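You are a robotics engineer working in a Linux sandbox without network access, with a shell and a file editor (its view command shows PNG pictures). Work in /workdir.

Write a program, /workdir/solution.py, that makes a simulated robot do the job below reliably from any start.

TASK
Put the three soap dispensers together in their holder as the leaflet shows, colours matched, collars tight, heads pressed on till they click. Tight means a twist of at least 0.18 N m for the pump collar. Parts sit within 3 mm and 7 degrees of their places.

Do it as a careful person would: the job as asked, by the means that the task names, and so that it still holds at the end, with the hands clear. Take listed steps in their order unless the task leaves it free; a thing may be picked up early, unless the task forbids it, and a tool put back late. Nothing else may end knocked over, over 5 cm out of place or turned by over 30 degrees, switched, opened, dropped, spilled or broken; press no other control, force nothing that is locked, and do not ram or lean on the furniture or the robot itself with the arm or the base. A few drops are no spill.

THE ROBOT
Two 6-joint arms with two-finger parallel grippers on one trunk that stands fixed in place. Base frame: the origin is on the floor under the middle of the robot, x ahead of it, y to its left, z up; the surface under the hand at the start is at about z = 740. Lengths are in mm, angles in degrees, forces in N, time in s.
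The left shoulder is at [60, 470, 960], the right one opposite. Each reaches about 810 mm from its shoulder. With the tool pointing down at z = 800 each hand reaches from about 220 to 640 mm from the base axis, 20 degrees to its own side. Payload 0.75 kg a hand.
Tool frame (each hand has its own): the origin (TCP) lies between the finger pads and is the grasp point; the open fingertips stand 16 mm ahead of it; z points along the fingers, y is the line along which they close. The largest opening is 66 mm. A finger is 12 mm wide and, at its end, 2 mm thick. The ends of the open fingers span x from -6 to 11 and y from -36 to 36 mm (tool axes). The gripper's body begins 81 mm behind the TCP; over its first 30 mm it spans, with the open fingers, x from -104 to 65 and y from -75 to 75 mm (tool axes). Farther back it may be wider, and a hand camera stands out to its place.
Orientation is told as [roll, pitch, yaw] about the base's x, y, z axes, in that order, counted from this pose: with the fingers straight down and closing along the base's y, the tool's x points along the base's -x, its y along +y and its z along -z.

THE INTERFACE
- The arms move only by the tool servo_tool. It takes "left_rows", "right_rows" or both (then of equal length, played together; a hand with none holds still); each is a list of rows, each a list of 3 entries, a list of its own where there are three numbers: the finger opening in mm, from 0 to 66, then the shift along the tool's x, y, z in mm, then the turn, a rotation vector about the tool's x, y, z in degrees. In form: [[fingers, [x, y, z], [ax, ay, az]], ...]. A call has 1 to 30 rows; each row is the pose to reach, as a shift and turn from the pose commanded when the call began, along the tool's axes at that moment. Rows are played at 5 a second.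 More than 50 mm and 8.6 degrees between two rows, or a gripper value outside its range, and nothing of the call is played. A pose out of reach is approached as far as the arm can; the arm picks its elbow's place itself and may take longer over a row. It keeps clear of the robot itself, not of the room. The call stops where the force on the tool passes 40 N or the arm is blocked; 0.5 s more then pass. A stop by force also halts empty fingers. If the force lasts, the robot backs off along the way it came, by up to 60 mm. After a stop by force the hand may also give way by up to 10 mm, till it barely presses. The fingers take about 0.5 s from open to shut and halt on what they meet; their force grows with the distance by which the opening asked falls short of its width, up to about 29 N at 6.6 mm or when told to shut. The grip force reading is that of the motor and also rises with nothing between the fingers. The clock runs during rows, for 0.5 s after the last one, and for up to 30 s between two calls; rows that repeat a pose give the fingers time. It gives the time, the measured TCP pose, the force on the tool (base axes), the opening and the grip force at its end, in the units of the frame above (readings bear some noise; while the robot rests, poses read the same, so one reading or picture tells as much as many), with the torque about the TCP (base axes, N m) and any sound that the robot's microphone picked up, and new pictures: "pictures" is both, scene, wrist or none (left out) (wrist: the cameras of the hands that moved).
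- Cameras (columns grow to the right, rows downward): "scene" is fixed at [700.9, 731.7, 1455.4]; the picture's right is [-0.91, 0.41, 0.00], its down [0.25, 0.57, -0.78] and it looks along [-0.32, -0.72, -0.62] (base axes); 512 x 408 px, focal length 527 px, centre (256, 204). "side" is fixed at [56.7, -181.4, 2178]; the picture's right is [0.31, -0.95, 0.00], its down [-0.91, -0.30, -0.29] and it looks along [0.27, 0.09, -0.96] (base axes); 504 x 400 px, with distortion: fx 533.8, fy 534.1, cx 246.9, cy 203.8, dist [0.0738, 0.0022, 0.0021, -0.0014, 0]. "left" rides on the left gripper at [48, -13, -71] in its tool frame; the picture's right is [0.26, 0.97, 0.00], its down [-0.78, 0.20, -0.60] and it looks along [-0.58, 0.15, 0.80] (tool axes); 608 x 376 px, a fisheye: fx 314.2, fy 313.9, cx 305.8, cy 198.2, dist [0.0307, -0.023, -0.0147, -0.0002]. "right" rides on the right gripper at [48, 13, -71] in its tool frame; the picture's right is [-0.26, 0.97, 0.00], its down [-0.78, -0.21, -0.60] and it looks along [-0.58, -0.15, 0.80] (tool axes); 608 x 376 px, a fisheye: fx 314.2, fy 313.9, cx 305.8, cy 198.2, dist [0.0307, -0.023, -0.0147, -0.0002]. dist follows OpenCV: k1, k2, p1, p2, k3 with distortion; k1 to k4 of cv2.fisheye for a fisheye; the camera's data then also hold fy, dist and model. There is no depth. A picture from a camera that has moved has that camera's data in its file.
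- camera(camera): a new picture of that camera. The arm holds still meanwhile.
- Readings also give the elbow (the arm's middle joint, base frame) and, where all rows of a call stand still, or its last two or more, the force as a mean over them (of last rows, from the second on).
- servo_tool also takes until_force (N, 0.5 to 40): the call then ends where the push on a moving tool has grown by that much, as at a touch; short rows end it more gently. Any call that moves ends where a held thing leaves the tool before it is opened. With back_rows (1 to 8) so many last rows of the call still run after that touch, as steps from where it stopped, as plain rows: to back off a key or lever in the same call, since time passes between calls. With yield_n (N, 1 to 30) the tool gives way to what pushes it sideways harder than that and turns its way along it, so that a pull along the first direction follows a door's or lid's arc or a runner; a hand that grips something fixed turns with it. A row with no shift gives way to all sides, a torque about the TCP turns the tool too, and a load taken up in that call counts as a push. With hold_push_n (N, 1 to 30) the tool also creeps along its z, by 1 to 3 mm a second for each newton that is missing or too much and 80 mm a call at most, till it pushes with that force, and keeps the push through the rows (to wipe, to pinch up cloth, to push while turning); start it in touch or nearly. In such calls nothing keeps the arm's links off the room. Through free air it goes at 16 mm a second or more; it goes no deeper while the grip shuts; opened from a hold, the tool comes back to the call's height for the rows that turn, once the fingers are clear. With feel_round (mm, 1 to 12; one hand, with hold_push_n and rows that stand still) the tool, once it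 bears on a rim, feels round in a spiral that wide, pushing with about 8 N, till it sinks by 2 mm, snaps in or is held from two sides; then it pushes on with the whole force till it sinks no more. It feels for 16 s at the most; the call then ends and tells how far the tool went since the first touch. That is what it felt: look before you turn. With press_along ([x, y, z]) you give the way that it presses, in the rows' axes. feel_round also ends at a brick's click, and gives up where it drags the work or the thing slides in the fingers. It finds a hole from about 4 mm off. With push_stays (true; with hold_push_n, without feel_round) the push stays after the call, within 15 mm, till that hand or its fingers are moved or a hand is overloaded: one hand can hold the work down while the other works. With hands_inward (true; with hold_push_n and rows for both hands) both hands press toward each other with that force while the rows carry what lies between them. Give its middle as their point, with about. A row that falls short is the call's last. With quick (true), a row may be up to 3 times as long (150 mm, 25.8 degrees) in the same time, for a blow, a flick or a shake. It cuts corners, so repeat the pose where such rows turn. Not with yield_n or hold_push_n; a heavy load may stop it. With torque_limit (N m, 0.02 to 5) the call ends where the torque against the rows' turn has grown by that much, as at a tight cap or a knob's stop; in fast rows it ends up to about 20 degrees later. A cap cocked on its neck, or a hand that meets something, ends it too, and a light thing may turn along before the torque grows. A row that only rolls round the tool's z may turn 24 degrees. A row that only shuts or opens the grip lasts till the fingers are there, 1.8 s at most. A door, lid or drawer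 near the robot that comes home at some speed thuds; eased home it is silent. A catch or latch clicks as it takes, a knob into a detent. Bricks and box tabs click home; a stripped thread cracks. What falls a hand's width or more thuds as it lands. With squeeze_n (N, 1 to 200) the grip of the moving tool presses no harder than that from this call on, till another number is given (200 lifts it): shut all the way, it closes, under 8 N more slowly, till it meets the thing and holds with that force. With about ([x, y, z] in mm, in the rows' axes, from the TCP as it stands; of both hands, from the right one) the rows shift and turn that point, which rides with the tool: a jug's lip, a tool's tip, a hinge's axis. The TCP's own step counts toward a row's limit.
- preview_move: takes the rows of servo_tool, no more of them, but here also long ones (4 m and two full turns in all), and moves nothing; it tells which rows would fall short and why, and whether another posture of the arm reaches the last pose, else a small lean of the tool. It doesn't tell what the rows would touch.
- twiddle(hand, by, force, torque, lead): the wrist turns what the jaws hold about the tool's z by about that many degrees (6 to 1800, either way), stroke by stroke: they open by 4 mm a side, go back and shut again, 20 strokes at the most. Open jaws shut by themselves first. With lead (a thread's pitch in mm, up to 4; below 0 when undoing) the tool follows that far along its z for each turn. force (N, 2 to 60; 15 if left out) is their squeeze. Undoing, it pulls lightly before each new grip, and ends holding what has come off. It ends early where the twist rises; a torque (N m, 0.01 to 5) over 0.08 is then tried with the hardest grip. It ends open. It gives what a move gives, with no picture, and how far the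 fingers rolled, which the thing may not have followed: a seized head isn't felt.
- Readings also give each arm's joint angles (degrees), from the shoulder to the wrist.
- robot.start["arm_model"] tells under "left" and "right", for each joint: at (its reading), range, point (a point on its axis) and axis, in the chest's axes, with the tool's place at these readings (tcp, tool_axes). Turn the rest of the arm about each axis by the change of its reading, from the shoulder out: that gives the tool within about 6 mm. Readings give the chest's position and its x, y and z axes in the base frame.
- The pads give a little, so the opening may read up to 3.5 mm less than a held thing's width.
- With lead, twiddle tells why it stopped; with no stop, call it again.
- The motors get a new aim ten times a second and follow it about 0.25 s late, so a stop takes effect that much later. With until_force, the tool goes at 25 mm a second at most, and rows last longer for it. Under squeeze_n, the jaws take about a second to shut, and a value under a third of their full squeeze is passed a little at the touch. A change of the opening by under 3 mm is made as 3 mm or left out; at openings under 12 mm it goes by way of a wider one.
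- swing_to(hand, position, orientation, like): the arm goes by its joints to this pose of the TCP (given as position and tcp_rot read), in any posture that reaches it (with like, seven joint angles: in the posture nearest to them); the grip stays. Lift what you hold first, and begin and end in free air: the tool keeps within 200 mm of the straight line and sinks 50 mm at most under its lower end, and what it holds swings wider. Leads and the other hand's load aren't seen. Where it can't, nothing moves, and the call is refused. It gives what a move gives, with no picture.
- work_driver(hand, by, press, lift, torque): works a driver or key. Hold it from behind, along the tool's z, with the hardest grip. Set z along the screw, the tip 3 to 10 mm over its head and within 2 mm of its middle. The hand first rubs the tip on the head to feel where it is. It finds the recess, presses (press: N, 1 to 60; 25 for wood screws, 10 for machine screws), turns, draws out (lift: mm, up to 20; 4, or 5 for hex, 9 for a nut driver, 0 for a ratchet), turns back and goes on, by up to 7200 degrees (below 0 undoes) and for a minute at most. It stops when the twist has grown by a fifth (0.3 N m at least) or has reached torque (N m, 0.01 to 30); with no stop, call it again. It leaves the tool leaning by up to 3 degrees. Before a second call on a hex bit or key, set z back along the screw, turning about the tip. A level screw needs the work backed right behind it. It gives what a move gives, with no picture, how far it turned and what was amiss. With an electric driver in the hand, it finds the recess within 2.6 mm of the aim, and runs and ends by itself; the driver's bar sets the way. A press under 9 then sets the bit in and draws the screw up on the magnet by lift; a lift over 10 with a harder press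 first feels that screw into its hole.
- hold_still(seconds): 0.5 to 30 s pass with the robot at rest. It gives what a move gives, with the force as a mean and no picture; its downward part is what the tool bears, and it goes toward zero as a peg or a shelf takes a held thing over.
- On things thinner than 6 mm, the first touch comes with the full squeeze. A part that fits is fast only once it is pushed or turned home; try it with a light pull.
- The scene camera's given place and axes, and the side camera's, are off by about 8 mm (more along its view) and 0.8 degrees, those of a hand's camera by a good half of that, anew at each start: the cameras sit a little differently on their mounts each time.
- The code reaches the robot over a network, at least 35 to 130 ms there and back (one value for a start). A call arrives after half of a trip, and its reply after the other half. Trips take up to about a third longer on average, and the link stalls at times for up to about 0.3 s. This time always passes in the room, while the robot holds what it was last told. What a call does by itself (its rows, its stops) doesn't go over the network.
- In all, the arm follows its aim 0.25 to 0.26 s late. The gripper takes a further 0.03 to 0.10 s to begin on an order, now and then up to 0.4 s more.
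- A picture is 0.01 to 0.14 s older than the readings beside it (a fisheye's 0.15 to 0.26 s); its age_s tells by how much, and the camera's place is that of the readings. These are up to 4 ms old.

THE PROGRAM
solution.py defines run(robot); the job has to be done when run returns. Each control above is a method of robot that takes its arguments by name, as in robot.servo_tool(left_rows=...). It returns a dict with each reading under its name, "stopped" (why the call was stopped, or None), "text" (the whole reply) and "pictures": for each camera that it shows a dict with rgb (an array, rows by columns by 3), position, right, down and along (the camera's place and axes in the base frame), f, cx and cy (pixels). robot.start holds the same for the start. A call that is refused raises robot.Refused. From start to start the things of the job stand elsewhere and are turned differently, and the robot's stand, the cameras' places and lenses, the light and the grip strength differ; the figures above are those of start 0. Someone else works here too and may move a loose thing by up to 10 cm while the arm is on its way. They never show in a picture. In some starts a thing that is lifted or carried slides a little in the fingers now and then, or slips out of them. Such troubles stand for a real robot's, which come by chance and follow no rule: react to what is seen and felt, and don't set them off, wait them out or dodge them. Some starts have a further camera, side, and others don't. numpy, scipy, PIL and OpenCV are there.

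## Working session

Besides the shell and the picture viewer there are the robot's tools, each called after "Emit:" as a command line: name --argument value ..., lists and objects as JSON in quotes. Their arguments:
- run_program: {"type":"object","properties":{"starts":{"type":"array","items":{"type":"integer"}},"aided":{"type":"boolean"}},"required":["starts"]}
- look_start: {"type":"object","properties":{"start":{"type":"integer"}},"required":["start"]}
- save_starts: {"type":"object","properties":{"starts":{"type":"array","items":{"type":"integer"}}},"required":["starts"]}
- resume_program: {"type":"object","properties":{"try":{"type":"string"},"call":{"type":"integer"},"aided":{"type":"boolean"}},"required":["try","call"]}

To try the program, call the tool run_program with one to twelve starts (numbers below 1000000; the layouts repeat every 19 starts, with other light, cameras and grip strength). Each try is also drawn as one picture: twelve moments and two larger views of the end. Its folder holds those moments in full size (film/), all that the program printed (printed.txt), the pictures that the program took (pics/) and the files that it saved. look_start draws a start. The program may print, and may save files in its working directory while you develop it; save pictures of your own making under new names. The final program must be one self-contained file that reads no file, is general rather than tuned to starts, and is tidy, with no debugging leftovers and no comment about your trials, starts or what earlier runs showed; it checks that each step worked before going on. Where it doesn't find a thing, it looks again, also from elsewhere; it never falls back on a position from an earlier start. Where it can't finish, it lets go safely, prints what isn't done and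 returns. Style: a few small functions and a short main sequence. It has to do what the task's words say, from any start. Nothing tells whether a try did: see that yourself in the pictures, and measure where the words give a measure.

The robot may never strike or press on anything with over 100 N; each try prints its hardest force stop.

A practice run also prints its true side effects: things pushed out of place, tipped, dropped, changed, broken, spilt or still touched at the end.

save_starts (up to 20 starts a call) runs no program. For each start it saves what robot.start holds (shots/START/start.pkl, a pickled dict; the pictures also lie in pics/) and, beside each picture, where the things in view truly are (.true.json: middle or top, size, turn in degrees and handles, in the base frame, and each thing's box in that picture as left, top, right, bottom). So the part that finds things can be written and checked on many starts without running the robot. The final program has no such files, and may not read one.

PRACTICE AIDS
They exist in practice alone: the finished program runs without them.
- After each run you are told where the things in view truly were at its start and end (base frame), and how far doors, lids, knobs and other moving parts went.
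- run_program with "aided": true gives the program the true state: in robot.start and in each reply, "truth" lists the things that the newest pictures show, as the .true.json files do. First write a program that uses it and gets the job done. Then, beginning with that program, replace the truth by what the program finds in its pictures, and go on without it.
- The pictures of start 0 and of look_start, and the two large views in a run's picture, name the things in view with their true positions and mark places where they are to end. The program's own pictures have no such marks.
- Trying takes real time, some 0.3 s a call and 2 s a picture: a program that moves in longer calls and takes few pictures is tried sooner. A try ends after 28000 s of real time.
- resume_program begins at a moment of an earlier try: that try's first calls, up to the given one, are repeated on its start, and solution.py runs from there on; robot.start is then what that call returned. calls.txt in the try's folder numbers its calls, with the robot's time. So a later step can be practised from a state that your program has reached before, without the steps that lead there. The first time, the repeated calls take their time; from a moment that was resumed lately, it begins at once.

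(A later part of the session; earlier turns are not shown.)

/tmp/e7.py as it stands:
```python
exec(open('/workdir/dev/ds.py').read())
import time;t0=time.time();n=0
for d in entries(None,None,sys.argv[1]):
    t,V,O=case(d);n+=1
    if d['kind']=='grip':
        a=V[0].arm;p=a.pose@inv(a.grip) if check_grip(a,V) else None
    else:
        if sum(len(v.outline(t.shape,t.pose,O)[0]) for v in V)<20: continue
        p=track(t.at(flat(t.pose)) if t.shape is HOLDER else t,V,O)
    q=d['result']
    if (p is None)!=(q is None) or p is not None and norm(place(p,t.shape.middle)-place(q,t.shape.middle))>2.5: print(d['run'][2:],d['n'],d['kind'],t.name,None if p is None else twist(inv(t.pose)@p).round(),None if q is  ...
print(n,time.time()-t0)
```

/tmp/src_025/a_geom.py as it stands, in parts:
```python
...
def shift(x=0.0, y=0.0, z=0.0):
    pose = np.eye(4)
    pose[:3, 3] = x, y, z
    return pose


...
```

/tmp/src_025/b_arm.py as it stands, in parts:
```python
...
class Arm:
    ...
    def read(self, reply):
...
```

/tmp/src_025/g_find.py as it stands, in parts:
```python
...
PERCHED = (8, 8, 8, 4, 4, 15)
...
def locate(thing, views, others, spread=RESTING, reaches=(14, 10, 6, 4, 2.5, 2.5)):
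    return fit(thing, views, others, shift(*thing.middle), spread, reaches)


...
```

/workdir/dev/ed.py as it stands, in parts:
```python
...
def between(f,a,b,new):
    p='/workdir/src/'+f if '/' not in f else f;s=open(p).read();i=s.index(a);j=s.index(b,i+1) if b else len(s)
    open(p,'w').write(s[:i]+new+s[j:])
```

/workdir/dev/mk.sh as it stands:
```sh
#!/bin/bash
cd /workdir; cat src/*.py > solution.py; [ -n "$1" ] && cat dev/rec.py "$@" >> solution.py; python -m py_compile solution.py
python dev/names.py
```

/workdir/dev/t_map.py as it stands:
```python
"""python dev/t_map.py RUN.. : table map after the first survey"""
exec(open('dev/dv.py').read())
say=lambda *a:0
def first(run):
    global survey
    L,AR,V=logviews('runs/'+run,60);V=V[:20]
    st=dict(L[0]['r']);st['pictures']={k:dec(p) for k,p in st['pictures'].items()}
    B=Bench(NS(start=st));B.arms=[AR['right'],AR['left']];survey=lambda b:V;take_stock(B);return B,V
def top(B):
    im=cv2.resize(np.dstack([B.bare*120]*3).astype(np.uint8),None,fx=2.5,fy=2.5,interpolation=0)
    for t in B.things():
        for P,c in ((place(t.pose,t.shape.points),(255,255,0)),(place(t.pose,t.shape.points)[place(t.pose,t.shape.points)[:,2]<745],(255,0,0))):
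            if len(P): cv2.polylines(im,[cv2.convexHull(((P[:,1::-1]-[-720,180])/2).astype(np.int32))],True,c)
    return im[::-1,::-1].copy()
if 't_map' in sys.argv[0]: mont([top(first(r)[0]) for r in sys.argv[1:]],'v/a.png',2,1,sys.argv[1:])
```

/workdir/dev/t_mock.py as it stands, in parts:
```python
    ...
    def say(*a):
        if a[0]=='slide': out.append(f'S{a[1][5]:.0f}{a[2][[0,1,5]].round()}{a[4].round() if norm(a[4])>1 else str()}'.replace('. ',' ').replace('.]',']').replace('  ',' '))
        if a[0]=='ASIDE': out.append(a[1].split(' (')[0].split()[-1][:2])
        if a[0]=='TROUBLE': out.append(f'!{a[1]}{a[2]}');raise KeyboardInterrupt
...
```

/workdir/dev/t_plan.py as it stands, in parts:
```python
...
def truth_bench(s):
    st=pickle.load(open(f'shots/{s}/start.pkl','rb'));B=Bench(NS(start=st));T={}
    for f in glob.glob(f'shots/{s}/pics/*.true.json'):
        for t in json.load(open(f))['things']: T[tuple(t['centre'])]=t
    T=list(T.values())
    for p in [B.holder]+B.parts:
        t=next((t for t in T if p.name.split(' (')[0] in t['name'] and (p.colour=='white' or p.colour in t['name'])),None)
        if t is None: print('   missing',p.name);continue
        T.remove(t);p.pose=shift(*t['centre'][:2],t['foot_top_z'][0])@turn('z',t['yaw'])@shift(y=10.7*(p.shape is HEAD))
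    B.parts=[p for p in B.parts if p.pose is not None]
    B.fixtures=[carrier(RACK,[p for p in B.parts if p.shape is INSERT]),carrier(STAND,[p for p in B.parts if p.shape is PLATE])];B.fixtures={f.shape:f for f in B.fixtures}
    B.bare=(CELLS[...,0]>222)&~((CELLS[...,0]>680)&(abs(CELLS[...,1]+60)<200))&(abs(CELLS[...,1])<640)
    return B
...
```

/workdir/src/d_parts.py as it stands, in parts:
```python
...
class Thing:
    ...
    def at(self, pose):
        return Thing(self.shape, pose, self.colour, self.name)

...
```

```bash
cd /workdir && cat > dev/t_first.py <<'E'
"""python dev/t_first.py RUN.. : the first survey's findings against the truth"""
import sys;A=sys.argv[1:];sys.argv=['x']
exec(open('dev/t_map.py').read())
import time
for run in A:
    t0=time.time();B,V=first(run);T={}
    for v in V:
        for t in v.truth or []: T[t['name'],tuple(np.round(t['centre'],-1))]=t
    E=[(min([norm(t['centre']-p.middle) for t in T.values() if p.name.split(' (')[0] in t['name'] and (p.colour in('white','grey') or p.colour in t['name'])] or [-1]) if p.pose is not None else 999,p.name) for p in B.parts+[B.holder]]
    print(run,[(round(e),n) for e,n in sorted(E)[::-1][:2]],len(B.fixtures),round(time.time()-t0),flush=True)
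E
A=$(ls runs | grep 025_); B=$(ls runs | grep 024_); (timeout 570 python dev/t_first.py $A > /tmp/m1.txt 2>&1 & timeout 570 python dev/t_first.py $B 023_start7 023_start8 023_start18 > /tmp/m2.txt 2>&1; wait); cat /tmp/m1.txt /tmp/m2.txt
```

```text
025_start20 [(4, 'pump insert (blue)'), (4, 'pump insert (orange)')] 4 7
025_start22 [(5, 'bottle (blue)'), (5, 'name plate (green)')] 3 7
025_start34 [(6, 'bottle (green)'), (5, 'bottle (orange)')] 3 6
025_start37 [(7, 'collar (green)'), (7, 'pump head (blue)')] 4 7
025_start38 [(7, 'collar (blue)'), (6, 'collar (green)')] 4 6
025_start42 [(6, 'pump head (blue)'), (6, 'pump head (green)')] 3 8
025_start43 [(4, 'bottle (green)'), (4, 'name plate (green)')] 3 6
025_start49 [(7, 'pump head (blue)'), (6, 'pump insert (green)')] 4 7
025_start50 [(4, 'collar (green)'), (4, 'pump head (blue)')] 3 8
025_start51 [(9, 'pump head (orange)'), (9, 'pump head (green)')] 3 7
025_start52 [(5, 'pump head (orange)'), (5, 'collar (blue)')] 3 7
025_start54 [(6, 'collar (blue)'), (6, 'pump insert (blue)')] 4 7
024_start19 [(7, 'collar (blue)'), (6, 'collar (orange)')] 4 6
024_start21 [(2, 'pump head (orange)'), (2, 'collar (blue)')] 4 7
024_start23 [(8, 'pump head (green)'), (8, 'pump insert (green)')] 3 6
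024_start24 [(4, 'name plate (green)'), (4, 'bottle (green)')] 3 6
024_start25 [(11, 'collar (green)'), (11, 'collar (orange)')] 3 8
024_start30 [(6, 'pump head (blue)'), (4, 'pump insert (green)')] 4 6
024_start31 [(5, 'collar (green)'), (5, 'pump head (orange)')] 3 7
024_start32 [(11, 'pump head (orange)'), (9, 'pump head (green)')] 3 7
024_start33 [(6, 'pump insert (green)'), (5, 'pump insert (blue)')] 3 6
024_start35 [(5, 'collar (blue)'), (5, 'pump insert (blue)')] 4 7
023_start7 [(5, 'pump head (orange)'), (5, 'pump insert (blue)')] 4 6
023_start8 [(6, 'bottle (blue)'), (6, 'collar (blue)')] 4 8
023_start18 [(7, 'collar (green)'), (7, 'pump head (blue)')] 4 6
```

```bash
cd /workdir && (timeout 570 python /tmp/e6.py "HEAD" v/a.png > /tmp/m1.txt 2>&1 & timeout 570 python /tmp/e6.py "BOTTLE PLATE" v/b.png > /tmp/m2.txt 2>&1; wait); cat /tmp/m1.txt /tmp/m2.txt
```

```text
('HEAD', 'approach') 253 [0.73 0.82 0.86 0.95 1.   1.   1.  ]
('HEAD', 'grip') 113 [0.53 0.81 0.84 0.91 0.97 0.99 1.  ]
('HEAD', 'press_on') 39 [0.84 0.84 0.86 0.93 0.99 1.   1.  ]
('HEAD', 'put_in') 71 [0.72 0.79 0.86 0.94 1.   1.   1.  ]
('HEAD', 'set_down') 36 [0.94 0.95 0.96 0.99 1.   1.   1.  ]
('HEAD', 'wronggrip') 113 [0.   0.   0.   0.   0.17 0.64 0.8 ]
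2
('BOTTLE', 'approach') 86 [0.83 0.88 0.98 1.   1.   1.   1.  ]
('BOTTLE', 'ghost on top') 73 [0.12 0.13 0.2  0.33 0.49 0.59 0.6 ]
('BOTTLE', 'grip') 131 [0.36 0.71 0.82 0.92 0.99 1.   1.  ]
('BOTTLE', 'put_in') 73 [0.81 0.83 0.88 0.97 1.   1.   1.  ]
('BOTTLE', 'set_down') 11 [0.82 0.84 0.94 1.   1.   1.   1.  ]
('BOTTLE', 'sight_seat') 149 [0.65 0.75 0.8  0.9  0.99 1.   1.  ]
('BOTTLE', 'wronggrip') 131 [0.   0.   0.   0.   0.72 0.8  0.97]
('PLATE', 'approach') 131 [0.68 0.91 0.95 1.   1.   1.   1.  ]
('PLATE', 'grip') 146 [0.67 0.69 0.74 0.89 1.   1.   1.  ]
('PLATE', 'put_in') 71 [0.9  0.91 0.95 1.   1.   1.   1.  ]
('PLATE', 'set_down') 60 [1. 1. 1. 1. 1. 1. 1.]
('PLATE', 'wronggrip') 146 [0.19 0.2  0.37 0.7  0.77 0.8  0.82]
6
```

```bash
cd /workdir && python - <<'E'
exec(open('dev/ed.py').read())
between('g_find.py','''    best, best_share = None, 0.4''','def search','''    for x, y in itertools.product((0, -7, 7), repeat=2):
        start = thing.at(shift(x, y) @ thing.pose)
        resting, share = locate(start, views, others)
        perched, perched_share = locate(start, views, others, PERCHED)
        say("   track", thing.name, x, y, share, perched_share)
        if max(share, perched_share) > 0.62:
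            return perched if perched_share > share + 0.12 else resting
    return None


''')
E
dev/mk.sh /dev/null; (timeout 570 python /tmp/e7.py "*" > /tmp/m1.txt 2>&1 & timeout 570 python dev/t_mock.py 270 3 0 1 2 3 4 5 6 7 8 9 10 11 12 13 14 15 16 17 18 > /tmp/m2.txt 2>&1; wait); cat /tmp/m1.txt /tmp/m2.txt | grep -v "start35.*bottle" | sed -E 's/\. +/ /g; s/-0/0/g'
```

```text
4_start19 556 put_in collar (green) [ 3 2 -2 -5 7 1.] [ 2 2 0 0 0 0.]
4_start21 153 grip bottle (green) [ 1 0 -9 -1 0 0.] [ 1 1 -2 0 0 0.]
4_start30 505 sight_seat bottle (blue) [-2 -1 0 0 0 0.] [-4 -3 -3 -1 1 1.]
4_start31 418 sight_seat bottle (blue) [0 0 -1 0 0 -1.] [ 2 2 -3 2 -1 -1.]
4_start31 495 sight_seat bottle (orange) [ 0 1 -1 0 0 1.] [ 0 2 -3 0 1 1.]
4_start35 675 grip pump insert (blue) [ 0 0 0 0 -1 0.] None
4_start35 762 grip pump insert (blue) [ 1 1 0 0 0 0.] [-1 1 3 1 -1 0.]
5_start37 445 grip pump insert (blue) [ 0 1 0 0 0 0.] [ 17 4 2 3 -13 0.]
5_start37 474 put_in pump insert (blue) None [-1 1 0 0 0 -1.]
5_start50 920 grip pump head (orange) None [ 0 -1 1 -3 0 2.]
5_start54 351 grip pump insert (green) [0 0 1 0 0 -1.] [0 0 -1 0 -1 0.]
2287 165.95252752304077
/workdir/src/g_find.py:59: RuntimeWarning: Mean of empty slice.
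  along = np.linalg.svd(spots - spots.mean(0))[2][0]
numpy/_core/_methods.py:144: RuntimeWarning: invalid value encountered in scalar divide
  ret = ret.dtype.type(ret / rcount)
   missing pump insert (orange)
   missing pump insert (green)
   missing pump insert (blue)
   missing collar (orange)
   missing collar (green)
   missing collar (blue)
Traceback (most recent call last):
  File "/workdir/dev/t_mock.py", line 12, in <module>
    B=truth_bench(s)
  File "<string>", line 12, in truth_bench
  File "/workdir/src/g_find.py", line 59, in carrier
    along = np.linalg.svd(spots - spots.mean(0))[2][0]
            ~~~~~~~~~~~~~^^^^^^^^^^^^^^^^^^^^^^^
numpy.linalg.LinAlgError: 1-dimensional array given Array must be at least two-dimensional
```

```bash
cd /workdir && sed -i "s/p.colour=='white'/p.colour in('white','grey')/" dev/t_plan.py; (timeout 570 python dev/t_mock.py 270 3 0 1 2 3 4 5 6 7 8 9  > /tmp/m1.txt 2>&1 & timeout 570 python dev/t_mock.py 270 3 10 11 12 13 14 15 16 17 18 > /tmp/m2.txt 2>&1; wait); cat /tmp/m1.txt /tmp/m2.txt; rm -rf /tmp/src_026; cp -r src /tmp/src_026
```

```text
0 S-89[370 -40 -80] co he he pl | 1236 35 s
1 S77[ 370 -260  80][-40 40] co bo bo pl pl pl | 1328 19 s
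2 S-93[370 -40 -80] he he pl pl | 1222 53 s
3 S-171[370 -40 -90][40 0] co he he pl pl | 1283 25 s
4 S-95[370 -40 -80][ 0 40] co he co he pl pl | 1322 19 s
5 S-2[ 415 -160  0] co he bo pl pl pl | 1273 13 s
6 S-119[ 370 -120 -100] bo pl | 1126 8 s
7 S-79[ 370 -120 -80] bo he pl pl | 1178 9 s
8 S-105[ 385 -140 -90] bo pl pl pl | 1172 10 s
9 S-89[370 -40 -80] co he he he pl pl pl | 1331 20 s
10 S-91[370 -40 -80] bo co he pl | 1227 16 s
11 S-113[ 370 -20 -110][-40  0] he he he | 1202 35 s
12 S-88[370 -40 -90] bo co he he he pl pl | 1344 20 s
13 S98[370 -40 -90][120 -40] bo co he pl | 1292 20 s
14 S-83[355 -40 -90][ 0 40] co he bo he he he pl pl | 1368 22 s
15 S174[370 -40 -90][40 0] bo co he he he pl | 1304 43 s
16 S-16[ 400 -140  0] pl pl pl | 1181 10 s
17 S-54[370 -40 -80] bo he pl | 1187 16 s
18 S121[ 415 -160 -160][40 0] he he bo bo he | 1258 11 s
```

Emit:
run_program --starts '[40,44,26,27,28,29,36,56,61,70,71,39]' --aided true

```text
start 40: the program ran to its end; ended at 1782 s after 1196 calls; force stops 0; side effects: none; picture: runs/026_start40/film.png
truly, at the start (base frame, mm): cream holder middle [410.0, -69.0, 757.0], turned -92.0 degrees; orange bottle middle [583.0, 169.0, 785.0], turned -177.0 degrees; pump insert middle [534.0, -282.0, 803.0], turned 57.0 degrees; orange name plate middle [357.0, 178.0, 761.0], turned -108.0 degrees; green bottle middle [458.0, 412.0, 785.0], turned -123.0 degrees; pump insert middle [509.0, -320.0, 803.0], turned 57.0 degrees; green name plate middle [397.0, 303.0, 761.0], turned -108.0 degrees; blue bottle middle [487.0, 275.0, 785.0], turned 163.0 degrees; pump insert middle [484.0, -358.0, 803.0], turned 57.0 degrees; blue name plate middle [377.0, 240.0, 761.0], turned -108.0 degrees; pump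 collar middle [307.0, -365.0, 748.0], turned 36.0 degrees; orange pump head middle [270.0, -168.0, 749.0], turned -139.0 degrees; pump collar middle [519.0, -114.0, 748.0], turned -68.0 degrees; green pump head middle [327.0, -239.0, 749.0], turned 159.0 degrees; pump collar middle [392.0, -332.0, 748.0], turned 155.0 degrees; blue pump head middle [304.0, -38.0, 749.0], turned 22.0 degrees
truly, at the end (base frame, mm): cream holder middle [371.0, -43.0, 757.0], turned -77.0 degrees; orange bottle middle [368.0, 37.0, 795.0], turned 103.0 degrees; pump insert middle [403.0, -118.0, 821.0], turned 63.0 degrees; orange name plate middle [317.0, 26.0, 767.0], turned -77.0 degrees; green bottle middle [385.0, -41.0, 795.0], turned -167.0 degrees; pump insert middle [385.0, -40.0, 821.0], turned 103.0 degrees; green name plate middle [334.0, -52.0, 767.0], turned -77.0 degrees; blue bottle middle [403.0, -118.0, 795.0], turned -167.0 degrees; pump insert middle [368.0, 37.0, 821.0], turned 112.0 degrees; blue name plate middle [352.0, -129.0, 767.0], turned -77.0 degrees; pump collar middle [403.0, -118.0, 837.0], turned 45.0 degrees; orange pump head middle [357.0, 34.0, 872.0], turned -76.0 degrees; pump collar middle [368.0, 37.0, 837.0], turned -61.0 degrees; green pump head middle [375.0, -43.0, 871.0], turned -77.0 degrees; pump collar middle [385.0, -41.0, 837.0], turned -107.0 degrees; blue pump head middle [392.0, -121.0, 871.0], turned -77.0 degrees
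Not done: nothing

start 44: the program ran to its end; ended at 1843 s after 1120 calls; force stops 0; side effects: none; picture: runs/026_start44/film.png
truly, at the start (base frame, mm): cream holder middle [509.0, -95.0, 757.0], turned -119.0 degrees; orange bottle middle [477.0, 108.0, 785.0], turned 19.0 degrees; pump insert middle [563.0, -287.0, 803.0], turned 87.0 degrees; orange name plate middle [346.0, 113.0, 761.0], turned -77.0 degrees; green bottle middle [418.0, 368.0, 785.0], turned 10.0 degrees; pump insert middle [560.0, -332.0, 803.0], turned 87.0 degrees; green name plate middle [316.0, 242.0, 761.0], turned -77.0 degrees; blue bottle middle [550.0, 203.0, 785.0], turned -172.0 degrees; pump insert middle [557.0, -377.0, 803.0], turned 87.0 degrees; blue name plate middle [331.0, 177.0, 761.0], turned -77.0 degrees; pump collar middle [454.0, -412.0, 748.0], turned 128.0 degrees; orange pump head middle [366.0, -298.0, 749.0], turned -137.0 degrees; pump collar middle [391.0, -504.0, 748.0], turned -27.0 degrees; green pump head middle [399.0, -425.0, 749.0], turned 173.0 degrees; pump collar middle [468.0, -508.0, 748.0], turned -119.0 degrees; blue pump head middle [395.0, -360.0, 749.0], turned 87.0 degrees
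truly, at the end (base frame, mm): cream holder middle [424.0, -155.0, 757.0], turned -159.0 degrees; orange bottle middle [504.0, -139.0, 795.0], turned 21.0 degrees; pump insert middle [504.0, -139.0, 821.0], turned 110.0 degrees; orange name plate middle [484.0, -90.0, 767.0], turned 22.0 degrees; green bottle middle [430.0, -168.0, 795.0], turned -69.0 degrees; pump insert middle [355.0, -197.0, 821.0], turned 110.0 degrees; green name plate middle [410.0, -119.0, 767.0], turned 22.0 degrees; blue bottle middle [355.0, -197.0, 795.0], turned 111.0 degrees; pump insert middle [429.0, -168.0, 821.0], turned 118.0 degrees; blue name plate middle [336.0, -149.0, 767.0], turned 22.0 degrees; pump collar middle [355.0, -197.0, 837.0], turned 157.0 degrees; orange pump head middle [500.0, -129.0, 872.0], turned -158.0 degrees; pump collar middle [430.0, -168.0, 837.0], turned 4.0 degrees; green pump head middle [425.0, -158.0, 871.0], turned -158.0 degrees; pump collar middle [504.0, -139.0, 837.0], turned -89.0 degrees; blue pump head middle [351.0, -187.0, 872.0], turned -157.0 degrees
Trouble: out of the left arm's reach.
Not done: nothing

start 26: the program ran to its end; ended at 1811 s after 1147 calls; force stops 0; side effects: none; picture: runs/026_start26/film.png
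truly, at the start (base frame, mm): cream holder middle [347.0, -103.0, 757.0], turned -79.0 degrees; orange bottle middle [411.0, 340.0, 785.0], turned 54.0 degrees; pump insert middle [478.0, -346.0, 803.0], turned 96.0 degrees; orange name plate middle [426.0, 117.0, 761.0], turned -112.0 degrees; green bottle middle [543.0, -38.0, 785.0], turned -13.0 degrees; pump insert middle [482.0, -391.0, 803.0], turned 96.0 degrees; green name plate middle [475.0, 240.0, 761.0], turned -112.0 degrees; blue bottle middle [571.0, 128.0, 785.0], turned 34.0 degrees; pump insert middle [487.0, -435.0, 803.0], turned 96.0 degrees; blue name plate middle [450.0, 178.0, 761.0], turned -112.0 degrees; pump collar middle [506.0, -246.0, 748.0], turned -45.0 degrees; orange pump head middle [431.0, -525.0, 749.0], turned 91.0 degrees; pump collar middle [277.0, -464.0, 748.0], turned 99.0 degrees; green pump head middle [396.0, -302.0, 749.0], turned -31.0 degrees; pump collar middle [518.0, -125.0, 748.0], turned 109.0 degrees; blue pump head middle [593.0, -229.0, 749.0], turned -22.0 degrees
truly, at the end (base frame, mm): cream holder middle [364.0, -119.0, 757.0], turned -78.0 degrees; orange bottle middle [362.0, -37.0, 795.0], turned 11.0 degrees; pump insert middle [362.0, -36.0, 821.0], turned 141.0 degrees; orange name plate middle [311.0, -48.0, 767.0], turned -79.0 degrees; green bottle middle [378.0, -115.0, 795.0], turned -168.0 degrees; pump insert middle [378.0, -115.0, 821.0], turned 117.0 degrees; green name plate middle [327.0, -126.0, 767.0], turned -79.0 degrees; blue bottle middle [394.0, -194.0, 795.0], turned 11.0 degrees; pump insert middle [394.0, -193.0, 821.0], turned 135.0 degrees; blue name plate middle [343.0, -204.0, 767.0], turned -79.0 degrees; pump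 collar middle [378.0, -115.0, 837.0], turned -38.0 degrees; orange pump head middle [352.0, -39.0, 871.0], turned -78.0 degrees; pump collar middle [394.0, -194.0, 837.0], turned 137.0 degrees; green pump head middle [367.0, -117.0, 871.0], turned -78.0 degrees; pump collar middle [362.0, -37.0, 837.0], turned 112.0 degrees; blue pump head middle [383.0, -196.0, 872.0], turned -75.0 degrees
Trouble: the bottle (blue) is not where it should be.
Not done: nothing

start 27: the program ran to its end; ended at 1855 s after 1141 calls; force stops 0; side effects: none; picture: runs/026_start27/film.png
truly, at the start (base frame, mm): cream holder middle [415.0, -134.0, 757.0], turned -105.0 degrees; orange bottle middle [579.0, -143.0, 785.0], turned 111.0 degrees; pump insert middle [460.0, -321.0, 803.0], turned 87.0 degrees; orange name plate middle [269.0, -19.0, 761.0], turned -97.0 degrees; green bottle middle [525.0, 88.0, 785.0], turned -89.0 degrees; pump insert middle [458.0, -366.0, 803.0], turned 87.0 degrees; green name plate middle [285.0, 112.0, 761.0], turned -97.0 degrees; blue bottle middle [481.0, 325.0, 785.0], turned 134.0 degrees; pump insert middle [456.0, -411.0, 803.0], turned 87.0 degrees; blue name plate middle [277.0, 46.0, 761.0], turned -97.0 degrees; pump collar middle [452.0, -476.0, 748.0], turned -90.0 degrees; orange pump head middle [307.0, -411.0, 749.0], turned -80.0 degrees; pump collar middle [291.0, -229.0, 748.0], turned 26.0 degrees; green pump head middle [573.0, -296.0, 749.0], turned 27.0 degrees; pump collar middle [664.0, -384.0, 748.0], turned 5.0 degrees; blue pump head middle [361.0, -472.0, 749.0], turned 135.0 degrees
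truly, at the end (base frame, mm): cream holder middle [378.0, -43.0, 757.0], turned -92.0 degrees; orange bottle middle [395.0, 37.0, 795.0], turned 178.0 degrees; pump insert middle [395.0, 37.0, 821.0], turned 138.0 degrees; orange name plate middle [344.0, 38.0, 767.0], turned 88.0 degrees; green bottle middle [392.0, -44.0, 795.0], turned 178.0 degrees; pump insert middle [392.0, -44.0, 821.0], turned 134.0 degrees; green name plate middle [341.0, -42.0, 767.0], turned 88.0 degrees; blue bottle middle [389.0, -124.0, 795.0], turned 176.0 degrees; pump insert middle [389.0, -123.0, 821.0], turned 91.0 degrees; blue name plate middle [337.0, -121.0, 767.0], turned -92.0 degrees; pump collar middle [392.0, -44.0, 837.0], turned -126.0 degrees; orange pump head middle [384.0, 37.0, 871.0], turned -92.0 degrees; pump collar middle [395.0, 37.0, 837.0], turned 50.0 degrees; green pump head middle [381.0, -44.0, 871.0], turned -92.0 degrees; pump collar middle [389.0, -124.0, 837.0], turned 38.0 degrees; blue pump head middle [378.0, -122.0, 872.0], turned -94.0 degrees
Trouble: the pump head (blue) is not where it should be.
Not done: nothing

start 28: the program ran to its end; ended at 1904 s after 1200 calls; force stops 0; side effects: none; picture: runs/026_start28/film.png
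truly, at the start (base frame, mm): cream holder middle [454.0, -17.0, 757.0], turned -88.0 degrees; orange bottle middle [553.0, 316.0, 785.0], turned -133.0 degrees; pump insert middle [507.0, -205.0, 803.0], turned 75.0 degrees; orange name plate middle [289.0, 244.0, 761.0], turned -110.0 degrees; green bottle middle [512.0, 457.0, 785.0], turned 142.0 degrees; pump insert middle [495.0, -249.0, 803.0], turned 75.0 degrees; green name plate middle [335.0, 368.0, 761.0], turned -110.0 degrees; blue bottle middle [615.0, 138.0, 785.0], turned -14.0 degrees; pump insert middle [483.0, -292.0, 803.0], turned 75.0 degrees; blue name plate middle [312.0, 306.0, 761.0], turned -110.0 degrees; pump collar middle [381.0, 161.0, 748.0], turned -5.0 degrees; orange pump head middle [347.0, 23.0, 749.0], turned 116.0 degrees; pump collar middle [569.0, -75.0, 748.0], turned -50.0 degrees; green pump head middle [322.0, 108.0, 749.0], turned 146.0 degrees; pump collar middle [339.0, -111.0, 748.0], turned 65.0 degrees; blue pump head middle [332.0, -359.0, 749.0], turned 104.0 degrees
truly, at the end (base frame, mm): cream holder middle [367.0, -43.0, 757.0], turned -79.0 degrees; orange bottle middle [365.0, 39.0, 795.0], turned -169.0 degrees; pump insert middle [380.0, -41.0, 821.0], turned 92.0 degrees; orange name plate middle [314.0, 28.0, 767.0], turned 100.0 degrees; green bottle middle [380.0, -41.0, 795.0], turned 101.0 degrees; pump insert middle [364.0, 39.0, 821.0], turned 99.0 degrees; green name plate middle [329.0, -51.0, 767.0], turned -79.0 degrees; blue bottle middle [396.0, -119.0, 795.0], turned -79.0 degrees; pump insert middle [396.0, -119.0, 821.0], turned 80.0 degrees; blue name plate middle [345.0, -128.0, 767.0], turned 101.0 degrees; pump collar middle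 [365.0, 39.0, 837.0], turned -12.0 degrees; orange pump head middle [354.0, 36.0, 872.0], turned -78.0 degrees; pump collar middle [396.0, -119.0, 837.0], turned -57.0 degrees; green pump head middle [369.0, -43.0, 872.0], turned -79.0 degrees; pump collar middle [380.0, -41.0, 837.0], turned 74.0 degrees; blue pump head middle [386.0, -121.0, 872.0], turned -78.0 degrees
Trouble: the left arm stopped: stopped in row 5 (left hand): the held thing left the tool; the commanded pose is now the measured one.
Not done: nothing

start 29: the program ran to its end; ended at 1687 s after 1131 calls; force stops 0; side effects: none; picture: runs/026_start29/film.png
truly, at the start (base frame, mm): cream holder middle [458.0, -47.0, 757.0], turned -92.0 degrees; orange bottle middle [305.0, -30.0, 785.0], turned -105.0 degrees; pump insert middle [429.0, -289.0, 803.0], turned 96.0 degrees; orange name plate middle [443.0, 168.0, 761.0], turned -77.0 degrees; green bottle middle [603.0, 224.0, 785.0], turned 24.0 degrees; pump insert middle [433.0, -334.0, 803.0], turned 96.0 degrees; green name plate middle [414.0, 297.0, 761.0], turned -77.0 degrees; blue bottle middle [570.0, -19.0, 785.0], turned 165.0 degrees; pump insert middle [438.0, -378.0, 803.0], turned 96.0 degrees; blue name plate middle [429.0, 232.0, 761.0], turned -77.0 degrees; pump collar middle [343.0, -155.0, 748.0], turned -123.0 degrees; orange pump head middle [311.0, -489.0, 749.0], turned 93.0 degrees; pump collar middle [309.0, -291.0, 748.0], turned -143.0 degrees; green pump head middle [345.0, -368.0, 749.0], turned 64.0 degrees; pump collar middle [340.0, -222.0, 748.0], turned 65.0 degrees; blue pump head middle [522.0, -281.0, 749.0], turned -57.0 degrees
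truly, at the end (base frame, mm): cream holder middle [372.0, -37.0, 757.0], turned -81.0 degrees; orange bottle middle [374.0, 44.0, 795.0], turned -81.0 degrees; pump insert middle [374.0, 44.0, 821.0], turned 139.0 degrees; orange name plate middle [322.0, 36.0, 767.0], turned -81.0 degrees; green bottle middle [386.0, -35.0, 795.0], turned 10.0 degrees; pump insert middle [399.0, -114.0, 821.0], turned 123.0 degrees; green name plate middle [335.0, -43.0, 767.0], turned -81.0 degrees; blue bottle middle [399.0, -113.0, 795.0], turned -171.0 degrees; pump insert middle [386.0, -34.0, 821.0], turned 127.0 degrees; blue name plate middle [347.0, -121.0, 767.0], turned -81.0 degrees; pump collar middle [386.0, -35.0, 837.0], turned -165.0 degrees; orange pump head middle [363.0, 42.0, 872.0], turned -81.0 degrees; pump collar middle [399.0, -113.0, 837.0], turned -140.0 degrees; green pump head middle [375.0, -36.0, 871.0], turned -81.0 degrees; pump collar middle [374.0, 44.0, 837.0], turned 83.0 degrees; blue pump head middle [388.0, -115.0, 871.0], turned -81.0 degrees
Not done: nothing

start 36: the program ran to its end; ended at 1662 s after 1064 calls; force stops 0; side effects: none; picture: runs/026_start36/film.png
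truly, at the start (base frame, mm): cream holder middle [417.0, -82.0, 757.0], turned -55.0 degrees; orange bottle middle [526.0, 323.0, 785.0], turned 79.0 degrees; pump insert middle [533.0, -306.0, 803.0], turned 92.0 degrees; orange name plate middle [440.0, 219.0, 761.0], turned -72.0 degrees; green bottle middle [578.0, 13.0, 785.0], turned 74.0 degrees; pump insert middle [535.0, -350.0, 803.0], turned 92.0 degrees; green name plate middle [399.0, 344.0, 761.0], turned -72.0 degrees; blue bottle middle [645.0, 129.0, 785.0], turned 114.0 degrees; pump insert middle [536.0, -395.0, 803.0], turned 92.0 degrees; blue name plate middle [420.0, 281.0, 761.0], turned -72.0 degrees; pump collar middle [392.0, -385.0, 748.0], turned -112.0 degrees; orange pump head middle [456.0, -391.0, 749.0], turned 53.0 degrees; pump collar middle [610.0, -406.0, 748.0], turned -101.0 degrees; green pump head middle [342.0, -276.0, 749.0], turned -9.0 degrees; pump collar middle [423.0, -258.0, 748.0], turned -42.0 degrees; blue pump head middle [368.0, -453.0, 749.0], turned -60.0 degrees
truly, at the end (base frame, mm): cream holder middle [367.0, -45.0, 757.0], turned -82.0 degrees; orange bottle middle [370.0, 36.0, 795.0], turned 7.0 degrees; pump insert middle [381.0, -42.0, 821.0], turned 126.0 degrees; orange name plate middle [319.0, 29.0, 767.0], turned -83.0 degrees; green bottle middle [381.0, -43.0, 795.0], turned 97.0 degrees; pump insert middle [370.0, 35.0, 821.0], turned 128.0 degrees; green name plate middle [330.0, -51.0, 767.0], turned 98.0 degrees; blue bottle middle [391.0, -122.0, 795.0], turned 98.0 degrees; blue name plate middle [340.0, -129.0, 767.0], turned -83.0 degrees; pump collar middle [370.0, 36.0, 837.0], turned -73.0 degrees; orange pump head middle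 [359.0, 34.0, 871.0], turned -83.0 degrees; pump collar middle [391.0, -122.0, 837.0], turned -69.0 degrees; green pump head middle [370.0, -44.0, 871.0], turned -81.0 degrees; pump collar middle [381.0, -43.0, 837.0], turned -22.0 degrees; blue pump head middle [380.0, -124.0, 871.0], turned -82.0 degrees; sign stand middle [414.0, 284.0, 746.0], turned -72.0 degrees
Not done: nothing

start 56: the program ran to its end; ended at 1729 s after 1120 calls; force stops 0; side effects: none; picture: runs/026_start56/film.png
truly, at the start (base frame, mm): cream holder middle [498.0, -95.0, 757.0], turned 122.0 degrees; orange bottle middle [594.0, 357.0, 785.0], turned -21.0 degrees; pump insert middle [443.0, -293.0, 803.0], turned 109.0 degrees; orange name plate middle [301.0, 81.0, 761.0], turned -98.0 degrees; green bottle middle [398.0, 314.0, 785.0], turned -95.0 degrees; pump insert middle [458.0, -335.0, 803.0], turned 109.0 degrees; green name plate middle [319.0, 212.0, 761.0], turned -98.0 degrees; blue bottle middle [482.0, 235.0, 785.0], turned -115.0 degrees; pump insert middle [473.0, -378.0, 803.0], turned 109.0 degrees; blue name plate middle [310.0, 146.0, 761.0], turned -98.0 degrees; pump collar middle [346.0, -290.0, 748.0], turned 24.0 degrees; orange pump head middle [287.0, -122.0, 749.0], turned 119.0 degrees; pump collar middle [273.0, -433.0, 748.0], turned 133.0 degrees; green pump head middle [294.0, -65.0, 749.0], turned -101.0 degrees; pump collar middle [626.0, -427.0, 748.0], turned -23.0 degrees; blue pump head middle [328.0, -232.0, 749.0], turned 80.0 degrees
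truly, at the end (base frame, mm): cream holder middle [378.0, -63.0, 757.0], turned 170.0 degrees; orange bottle middle [454.0, -91.0, 795.0], turned 171.0 degrees; pump insert middle [297.0, -64.0, 821.0], turned 140.0 degrees; orange name plate middle [463.0, -39.0, 767.0], turned 171.0 degrees; green bottle middle [376.0, -76.0, 795.0], turned 171.0 degrees; pump insert middle [454.0, -91.0, 821.0], turned 142.0 degrees; green name plate middle [385.0, -25.0, 767.0], turned -9.0 degrees; blue bottle middle [297.0, -64.0, 795.0], turned 170.0 degrees; pump insert middle [376.0, -77.0, 821.0], turned 150.0 degrees; blue name plate middle [305.0, -12.0, 767.0], turned 170.0 degrees; pump collar middle [454.0, -91.0, 837.0], turned 41.0 degrees; orange pump head middle [456.0, -80.0, 871.0], turned 170.0 degrees; pump collar middle [297.0, -64.0, 837.0], turned 179.0 degrees; green pump head middle [378.0, -66.0, 871.0], turned 170.0 degrees; pump collar middle [376.0, -76.0, 837.0], turned 23.0 degrees; blue pump head middle [298.0, -53.0, 872.0], turned 172.0 degrees
Not done: nothing

start 61: the program ran to its end; ended at 1857 s after 1179 calls; force stops 0; side effects: none; picture: runs/026_start61/film.png
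truly, at the start (base frame, mm): cream holder middle [472.0, 11.0, 757.0], turned -93.0 degrees; orange bottle middle [598.0, 33.0, 785.0], turned 133.0 degrees; pump insert middle [519.0, -185.0, 803.0], turned 67.0 degrees; orange name plate middle [384.0, 210.0, 761.0], turned -92.0 degrees; green bottle middle [545.0, 274.0, 785.0], turned 38.0 degrees; pump insert middle [501.0, -226.0, 803.0], turned 67.0 degrees; green name plate middle [389.0, 342.0, 761.0], turned -92.0 degrees; blue bottle middle [305.0, 309.0, 785.0], turned 154.0 degrees; pump insert middle [484.0, -268.0, 803.0], turned 67.0 degrees; blue name plate middle [386.0, 276.0, 761.0], turned -92.0 degrees; pump collar middle [383.0, -300.0, 748.0], turned -171.0 degrees; orange pump head middle [630.0, -233.0, 749.0], turned -110.0 degrees; pump collar middle [622.0, -60.0, 748.0], turned 61.0 degrees; green pump head middle [590.0, -410.0, 749.0], turned -24.0 degrees; pump collar middle [324.0, 15.0, 748.0], turned -155.0 degrees; blue pump head middle [375.0, -179.0, 749.0], turned 54.0 degrees
truly, at the end (base frame, mm): cream holder middle [376.0, -38.0, 757.0], turned -81.0 degrees; orange bottle middle [377.0, 44.0, 795.0], turned 99.0 degrees; pump insert middle [389.0, -36.0, 821.0], turned 71.0 degrees; orange name plate middle [325.0, 35.0, 767.0], turned -81.0 degrees; green bottle middle [389.0, -35.0, 795.0], turned 10.0 degrees; pump insert middle [377.0, 45.0, 821.0], turned 95.0 degrees; green name plate middle [339.0, -44.0, 767.0], turned 99.0 degrees; blue bottle middle [403.0, -115.0, 795.0], turned -81.0 degrees; pump insert middle [403.0, -114.0, 821.0], turned 97.0 degrees; blue name plate middle [352.0, -122.0, 767.0], turned -81.0 degrees; pump collar middle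 [377.0, 44.0, 837.0], turned -151.0 degrees; orange pump head middle [366.0, 43.0, 871.0], turned -81.0 degrees; pump collar middle [403.0, -115.0, 837.0], turned 78.0 degrees; green pump head middle [378.0, -38.0, 871.0], turned -80.0 degrees; pump collar middle [389.0, -35.0, 837.0], turned -147.0 degrees; blue pump head middle [392.0, -116.0, 872.0], turned -80.0 degrees
Trouble: the pump head (blue) is not where it should be.
Not done: nothing

start 70: the program ran to its end; ended at 1948 s after 1213 calls; force stops 0; side effects: none; picture: runs/026_start70/film.png
truly, at the start (base frame, mm): cream holder middle [356.0, -34.0, 757.0], turned 99.0 degrees; orange bottle middle [516.0, -15.0, 785.0], turned 120.0 degrees; pump insert middle [435.0, -257.0, 803.0], turned 82.0 degrees; orange name plate middle [392.0, 175.0, 761.0], turned -92.0 degrees; green bottle middle [561.0, 295.0, 785.0], turned 128.0 degrees; pump insert middle [428.0, -302.0, 803.0], turned 82.0 degrees; green name plate middle [398.0, 307.0, 761.0], turned -92.0 degrees; blue bottle middle [497.0, 125.0, 785.0], turned 49.0 degrees; pump insert middle [422.0, -346.0, 803.0], turned 82.0 degrees; blue name plate middle [395.0, 241.0, 761.0], turned -92.0 degrees; pump collar middle [603.0, -81.0, 748.0], turned -118.0 degrees; orange pump head middle [590.0, -436.0, 749.0], turned -8.0 degrees; pump collar middle [336.0, -409.0, 748.0], turned -173.0 degrees; green pump head middle [542.0, -376.0, 749.0], turned 65.0 degrees; pump collar middle [586.0, -241.0, 748.0], turned -110.0 degrees; blue pump head middle [522.0, -115.0, 749.0], turned 74.0 degrees
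truly, at the end (base frame, mm): cream holder middle [374.0, -38.0, 757.0], turned -79.0 degrees; orange bottle middle [373.0, 44.0, 795.0], turned -169.0 degrees; pump insert middle [372.0, 44.0, 821.0], turned 91.0 degrees; orange name plate middle [322.0, 34.0, 767.0], turned -79.0 degrees; green bottle middle [388.0, -35.0, 795.0], turned 100.0 degrees; green name plate middle [337.0, -45.0, 767.0], turned 100.0 degrees; blue bottle middle [403.0, -114.0, 795.0], turned 11.0 degrees; blue name plate middle [352.0, -124.0, 767.0], turned -80.0 degrees; pump collar middle [403.0, -114.0, 837.0], turned -144.0 degrees; orange pump head middle [362.0, 42.0, 872.0], turned -80.0 degrees; pump collar middle [373.0, 44.0, 837.0], turned 175.0 degrees; green pump head middle [377.0, -37.0, 871.0], turned -80.0 degrees; pump collar middle [388.0, -35.0, 837.0], turned -73.0 degrees; blue pump head middle [392.0, -116.0, 872.0], turned -80.0 degrees; pump stand middle [426.0, -303.0, 781.0], turned -98.0 degrees; sign stand middle [387.0, 244.0, 746.0], turned -92.0 degrees
Not done: nothing

start 71: the program ran to its end; ended at 2149 s after 1291 calls; force stops 0; side effects: none; picture: runs/026_start71/film.png
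truly, at the start (base frame, mm): cream holder middle [482.0, 20.0, 757.0], turned -85.0 degrees; orange bottle middle [614.0, 79.0, 785.0], turned -146.0 degrees; pump insert middle [479.0, -163.0, 803.0], turned 100.0 degrees; orange name plate middle [471.0, 261.0, 761.0], turned -98.0 degrees; green bottle middle [703.0, 360.0, 785.0], turned 110.0 degrees; pump insert middle [486.0, -208.0, 803.0], turned 100.0 degrees; green name plate middle [489.0, 392.0, 761.0], turned -98.0 degrees; blue bottle middle [617.0, -9.0, 785.0], turned -4.0 degrees; pump insert middle [494.0, -252.0, 803.0], turned 100.0 degrees; blue name plate middle [480.0, 327.0, 761.0], turned -98.0 degrees; pump collar middle [588.0, -276.0, 748.0], turned 46.0 degrees; orange pump head middle [311.0, -363.0, 749.0], turned 4.0 degrees; pump collar middle [384.0, -170.0, 748.0], turned 119.0 degrees; green pump head middle [593.0, -107.0, 749.0], turned -126.0 degrees; pump collar middle [613.0, -344.0, 748.0], turned -63.0 degrees; blue pump head middle [339.0, -26.0, 749.0], turned -124.0 degrees
truly, at the end (base frame, mm): cream holder middle [363.0, -40.0, 757.0], turned -90.0 degrees; orange bottle middle [377.0, 41.0, 795.0], turned 180.0 degrees; pump insert middle [377.0, 41.0, 821.0], turned 124.0 degrees; orange name plate middle [326.0, 41.0, 767.0], turned -90.0 degrees; green bottle middle [378.0, -39.0, 795.0], turned 90.0 degrees; pump insert middle [378.0, -39.0, 821.0], turned 139.0 degrees; green name plate middle [326.0, -40.0, 767.0], turned -90.0 degrees; blue bottle middle [377.0, -120.0, 795.0], turned 0.0 degrees; pump insert middle [378.0, -121.0, 821.0], turned 115.0 degrees; blue name plate middle [326.0, -119.0, 767.0], turned -90.0 degrees; pump collar middle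 [378.0, -39.0, 837.0], turned 74.0 degrees; orange pump head middle [366.0, 41.0, 872.0], turned -90.0 degrees; pump collar middle [377.0, 41.0, 837.0], turned 161.0 degrees; green pump head middle [367.0, -39.0, 871.0], turned -90.0 degrees; pump collar middle [377.0, -120.0, 837.0], turned -38.0 degrees; blue pump head middle [367.0, -121.0, 872.0], turned -88.0 degrees
Trouble: the collar (orange) is not where it should be.
Not done: nothing

start 39: the program ran to its end; ended at 1866 s after 1248 calls; force stops 0; side effects: none; picture: runs/026_start39/film.png
truly, at the start (base frame, mm): cream holder middle [500.0, -125.0, 757.0], turned 78.0 degrees; orange bottle middle [455.0, 263.0, 785.0], turned -67.0 degrees; pump insert middle [532.0, -309.0, 803.0], turned 94.0 degrees; orange name plate middle [345.0, 127.0, 761.0], turned -94.0 degrees; green bottle middle [459.0, 78.0, 785.0], turned -8.0 degrees; pump insert middle [535.0, -354.0, 803.0], turned 94.0 degrees; green name plate middle [356.0, 258.0, 761.0], turned -94.0 degrees; blue bottle middle [538.0, 231.0, 785.0], turned -82.0 degrees; pump insert middle [538.0, -399.0, 803.0], turned 94.0 degrees; blue name plate middle [350.0, 192.0, 761.0], turned -94.0 degrees; pump collar middle [310.0, -521.0, 748.0], turned -143.0 degrees; orange pump head middle [271.0, -155.0, 749.0], turned -2.0 degrees; pump collar middle [264.0, -322.0, 748.0], turned 180.0 degrees; green pump head middle [342.0, -9.0, 749.0], turned 92.0 degrees; pump collar middle [351.0, -243.0, 748.0], turned -83.0 degrees; blue pump head middle [280.0, -224.0, 749.0], turned 97.0 degrees
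truly, at the end (base frame, mm): cream holder middle [387.0, -103.0, 757.0], turned 177.0 degrees; orange bottle middle [467.0, -121.0, 795.0], turned -93.0 degrees; pump insert middle [307.0, -112.0, 821.0], turned 132.0 degrees; orange name plate middle [470.0, -69.0, 767.0], turned -3.0 degrees; green bottle middle [387.0, -117.0, 795.0], turned -92.0 degrees; pump insert middle [467.0, -121.0, 821.0], turned 109.0 degrees; green name plate middle [388.0, -65.0, 767.0], turned -3.0 degrees; blue bottle middle [307.0, -113.0, 795.0], turned 177.0 degrees; pump insert middle [387.0, -117.0, 821.0], turned 112.0 degrees; blue name plate middle [309.0, -62.0, 767.0], turned 177.0 degrees; pump collar middle [467.0, -121.0, 837.0], turned -88.0 degrees; orange pump head middle [468.0, -110.0, 872.0], turned 177.0 degrees; pump collar middle [307.0, -113.0, 837.0], turned -159.0 degrees; green pump head middle [387.0, -106.0, 871.0], turned 178.0 degrees; pump collar middle [387.0, -117.0, 837.0], turned -89.0 degrees; blue pump head middle [308.0, -101.0, 871.0], turned 178.0 degrees
Not done: nothing
```

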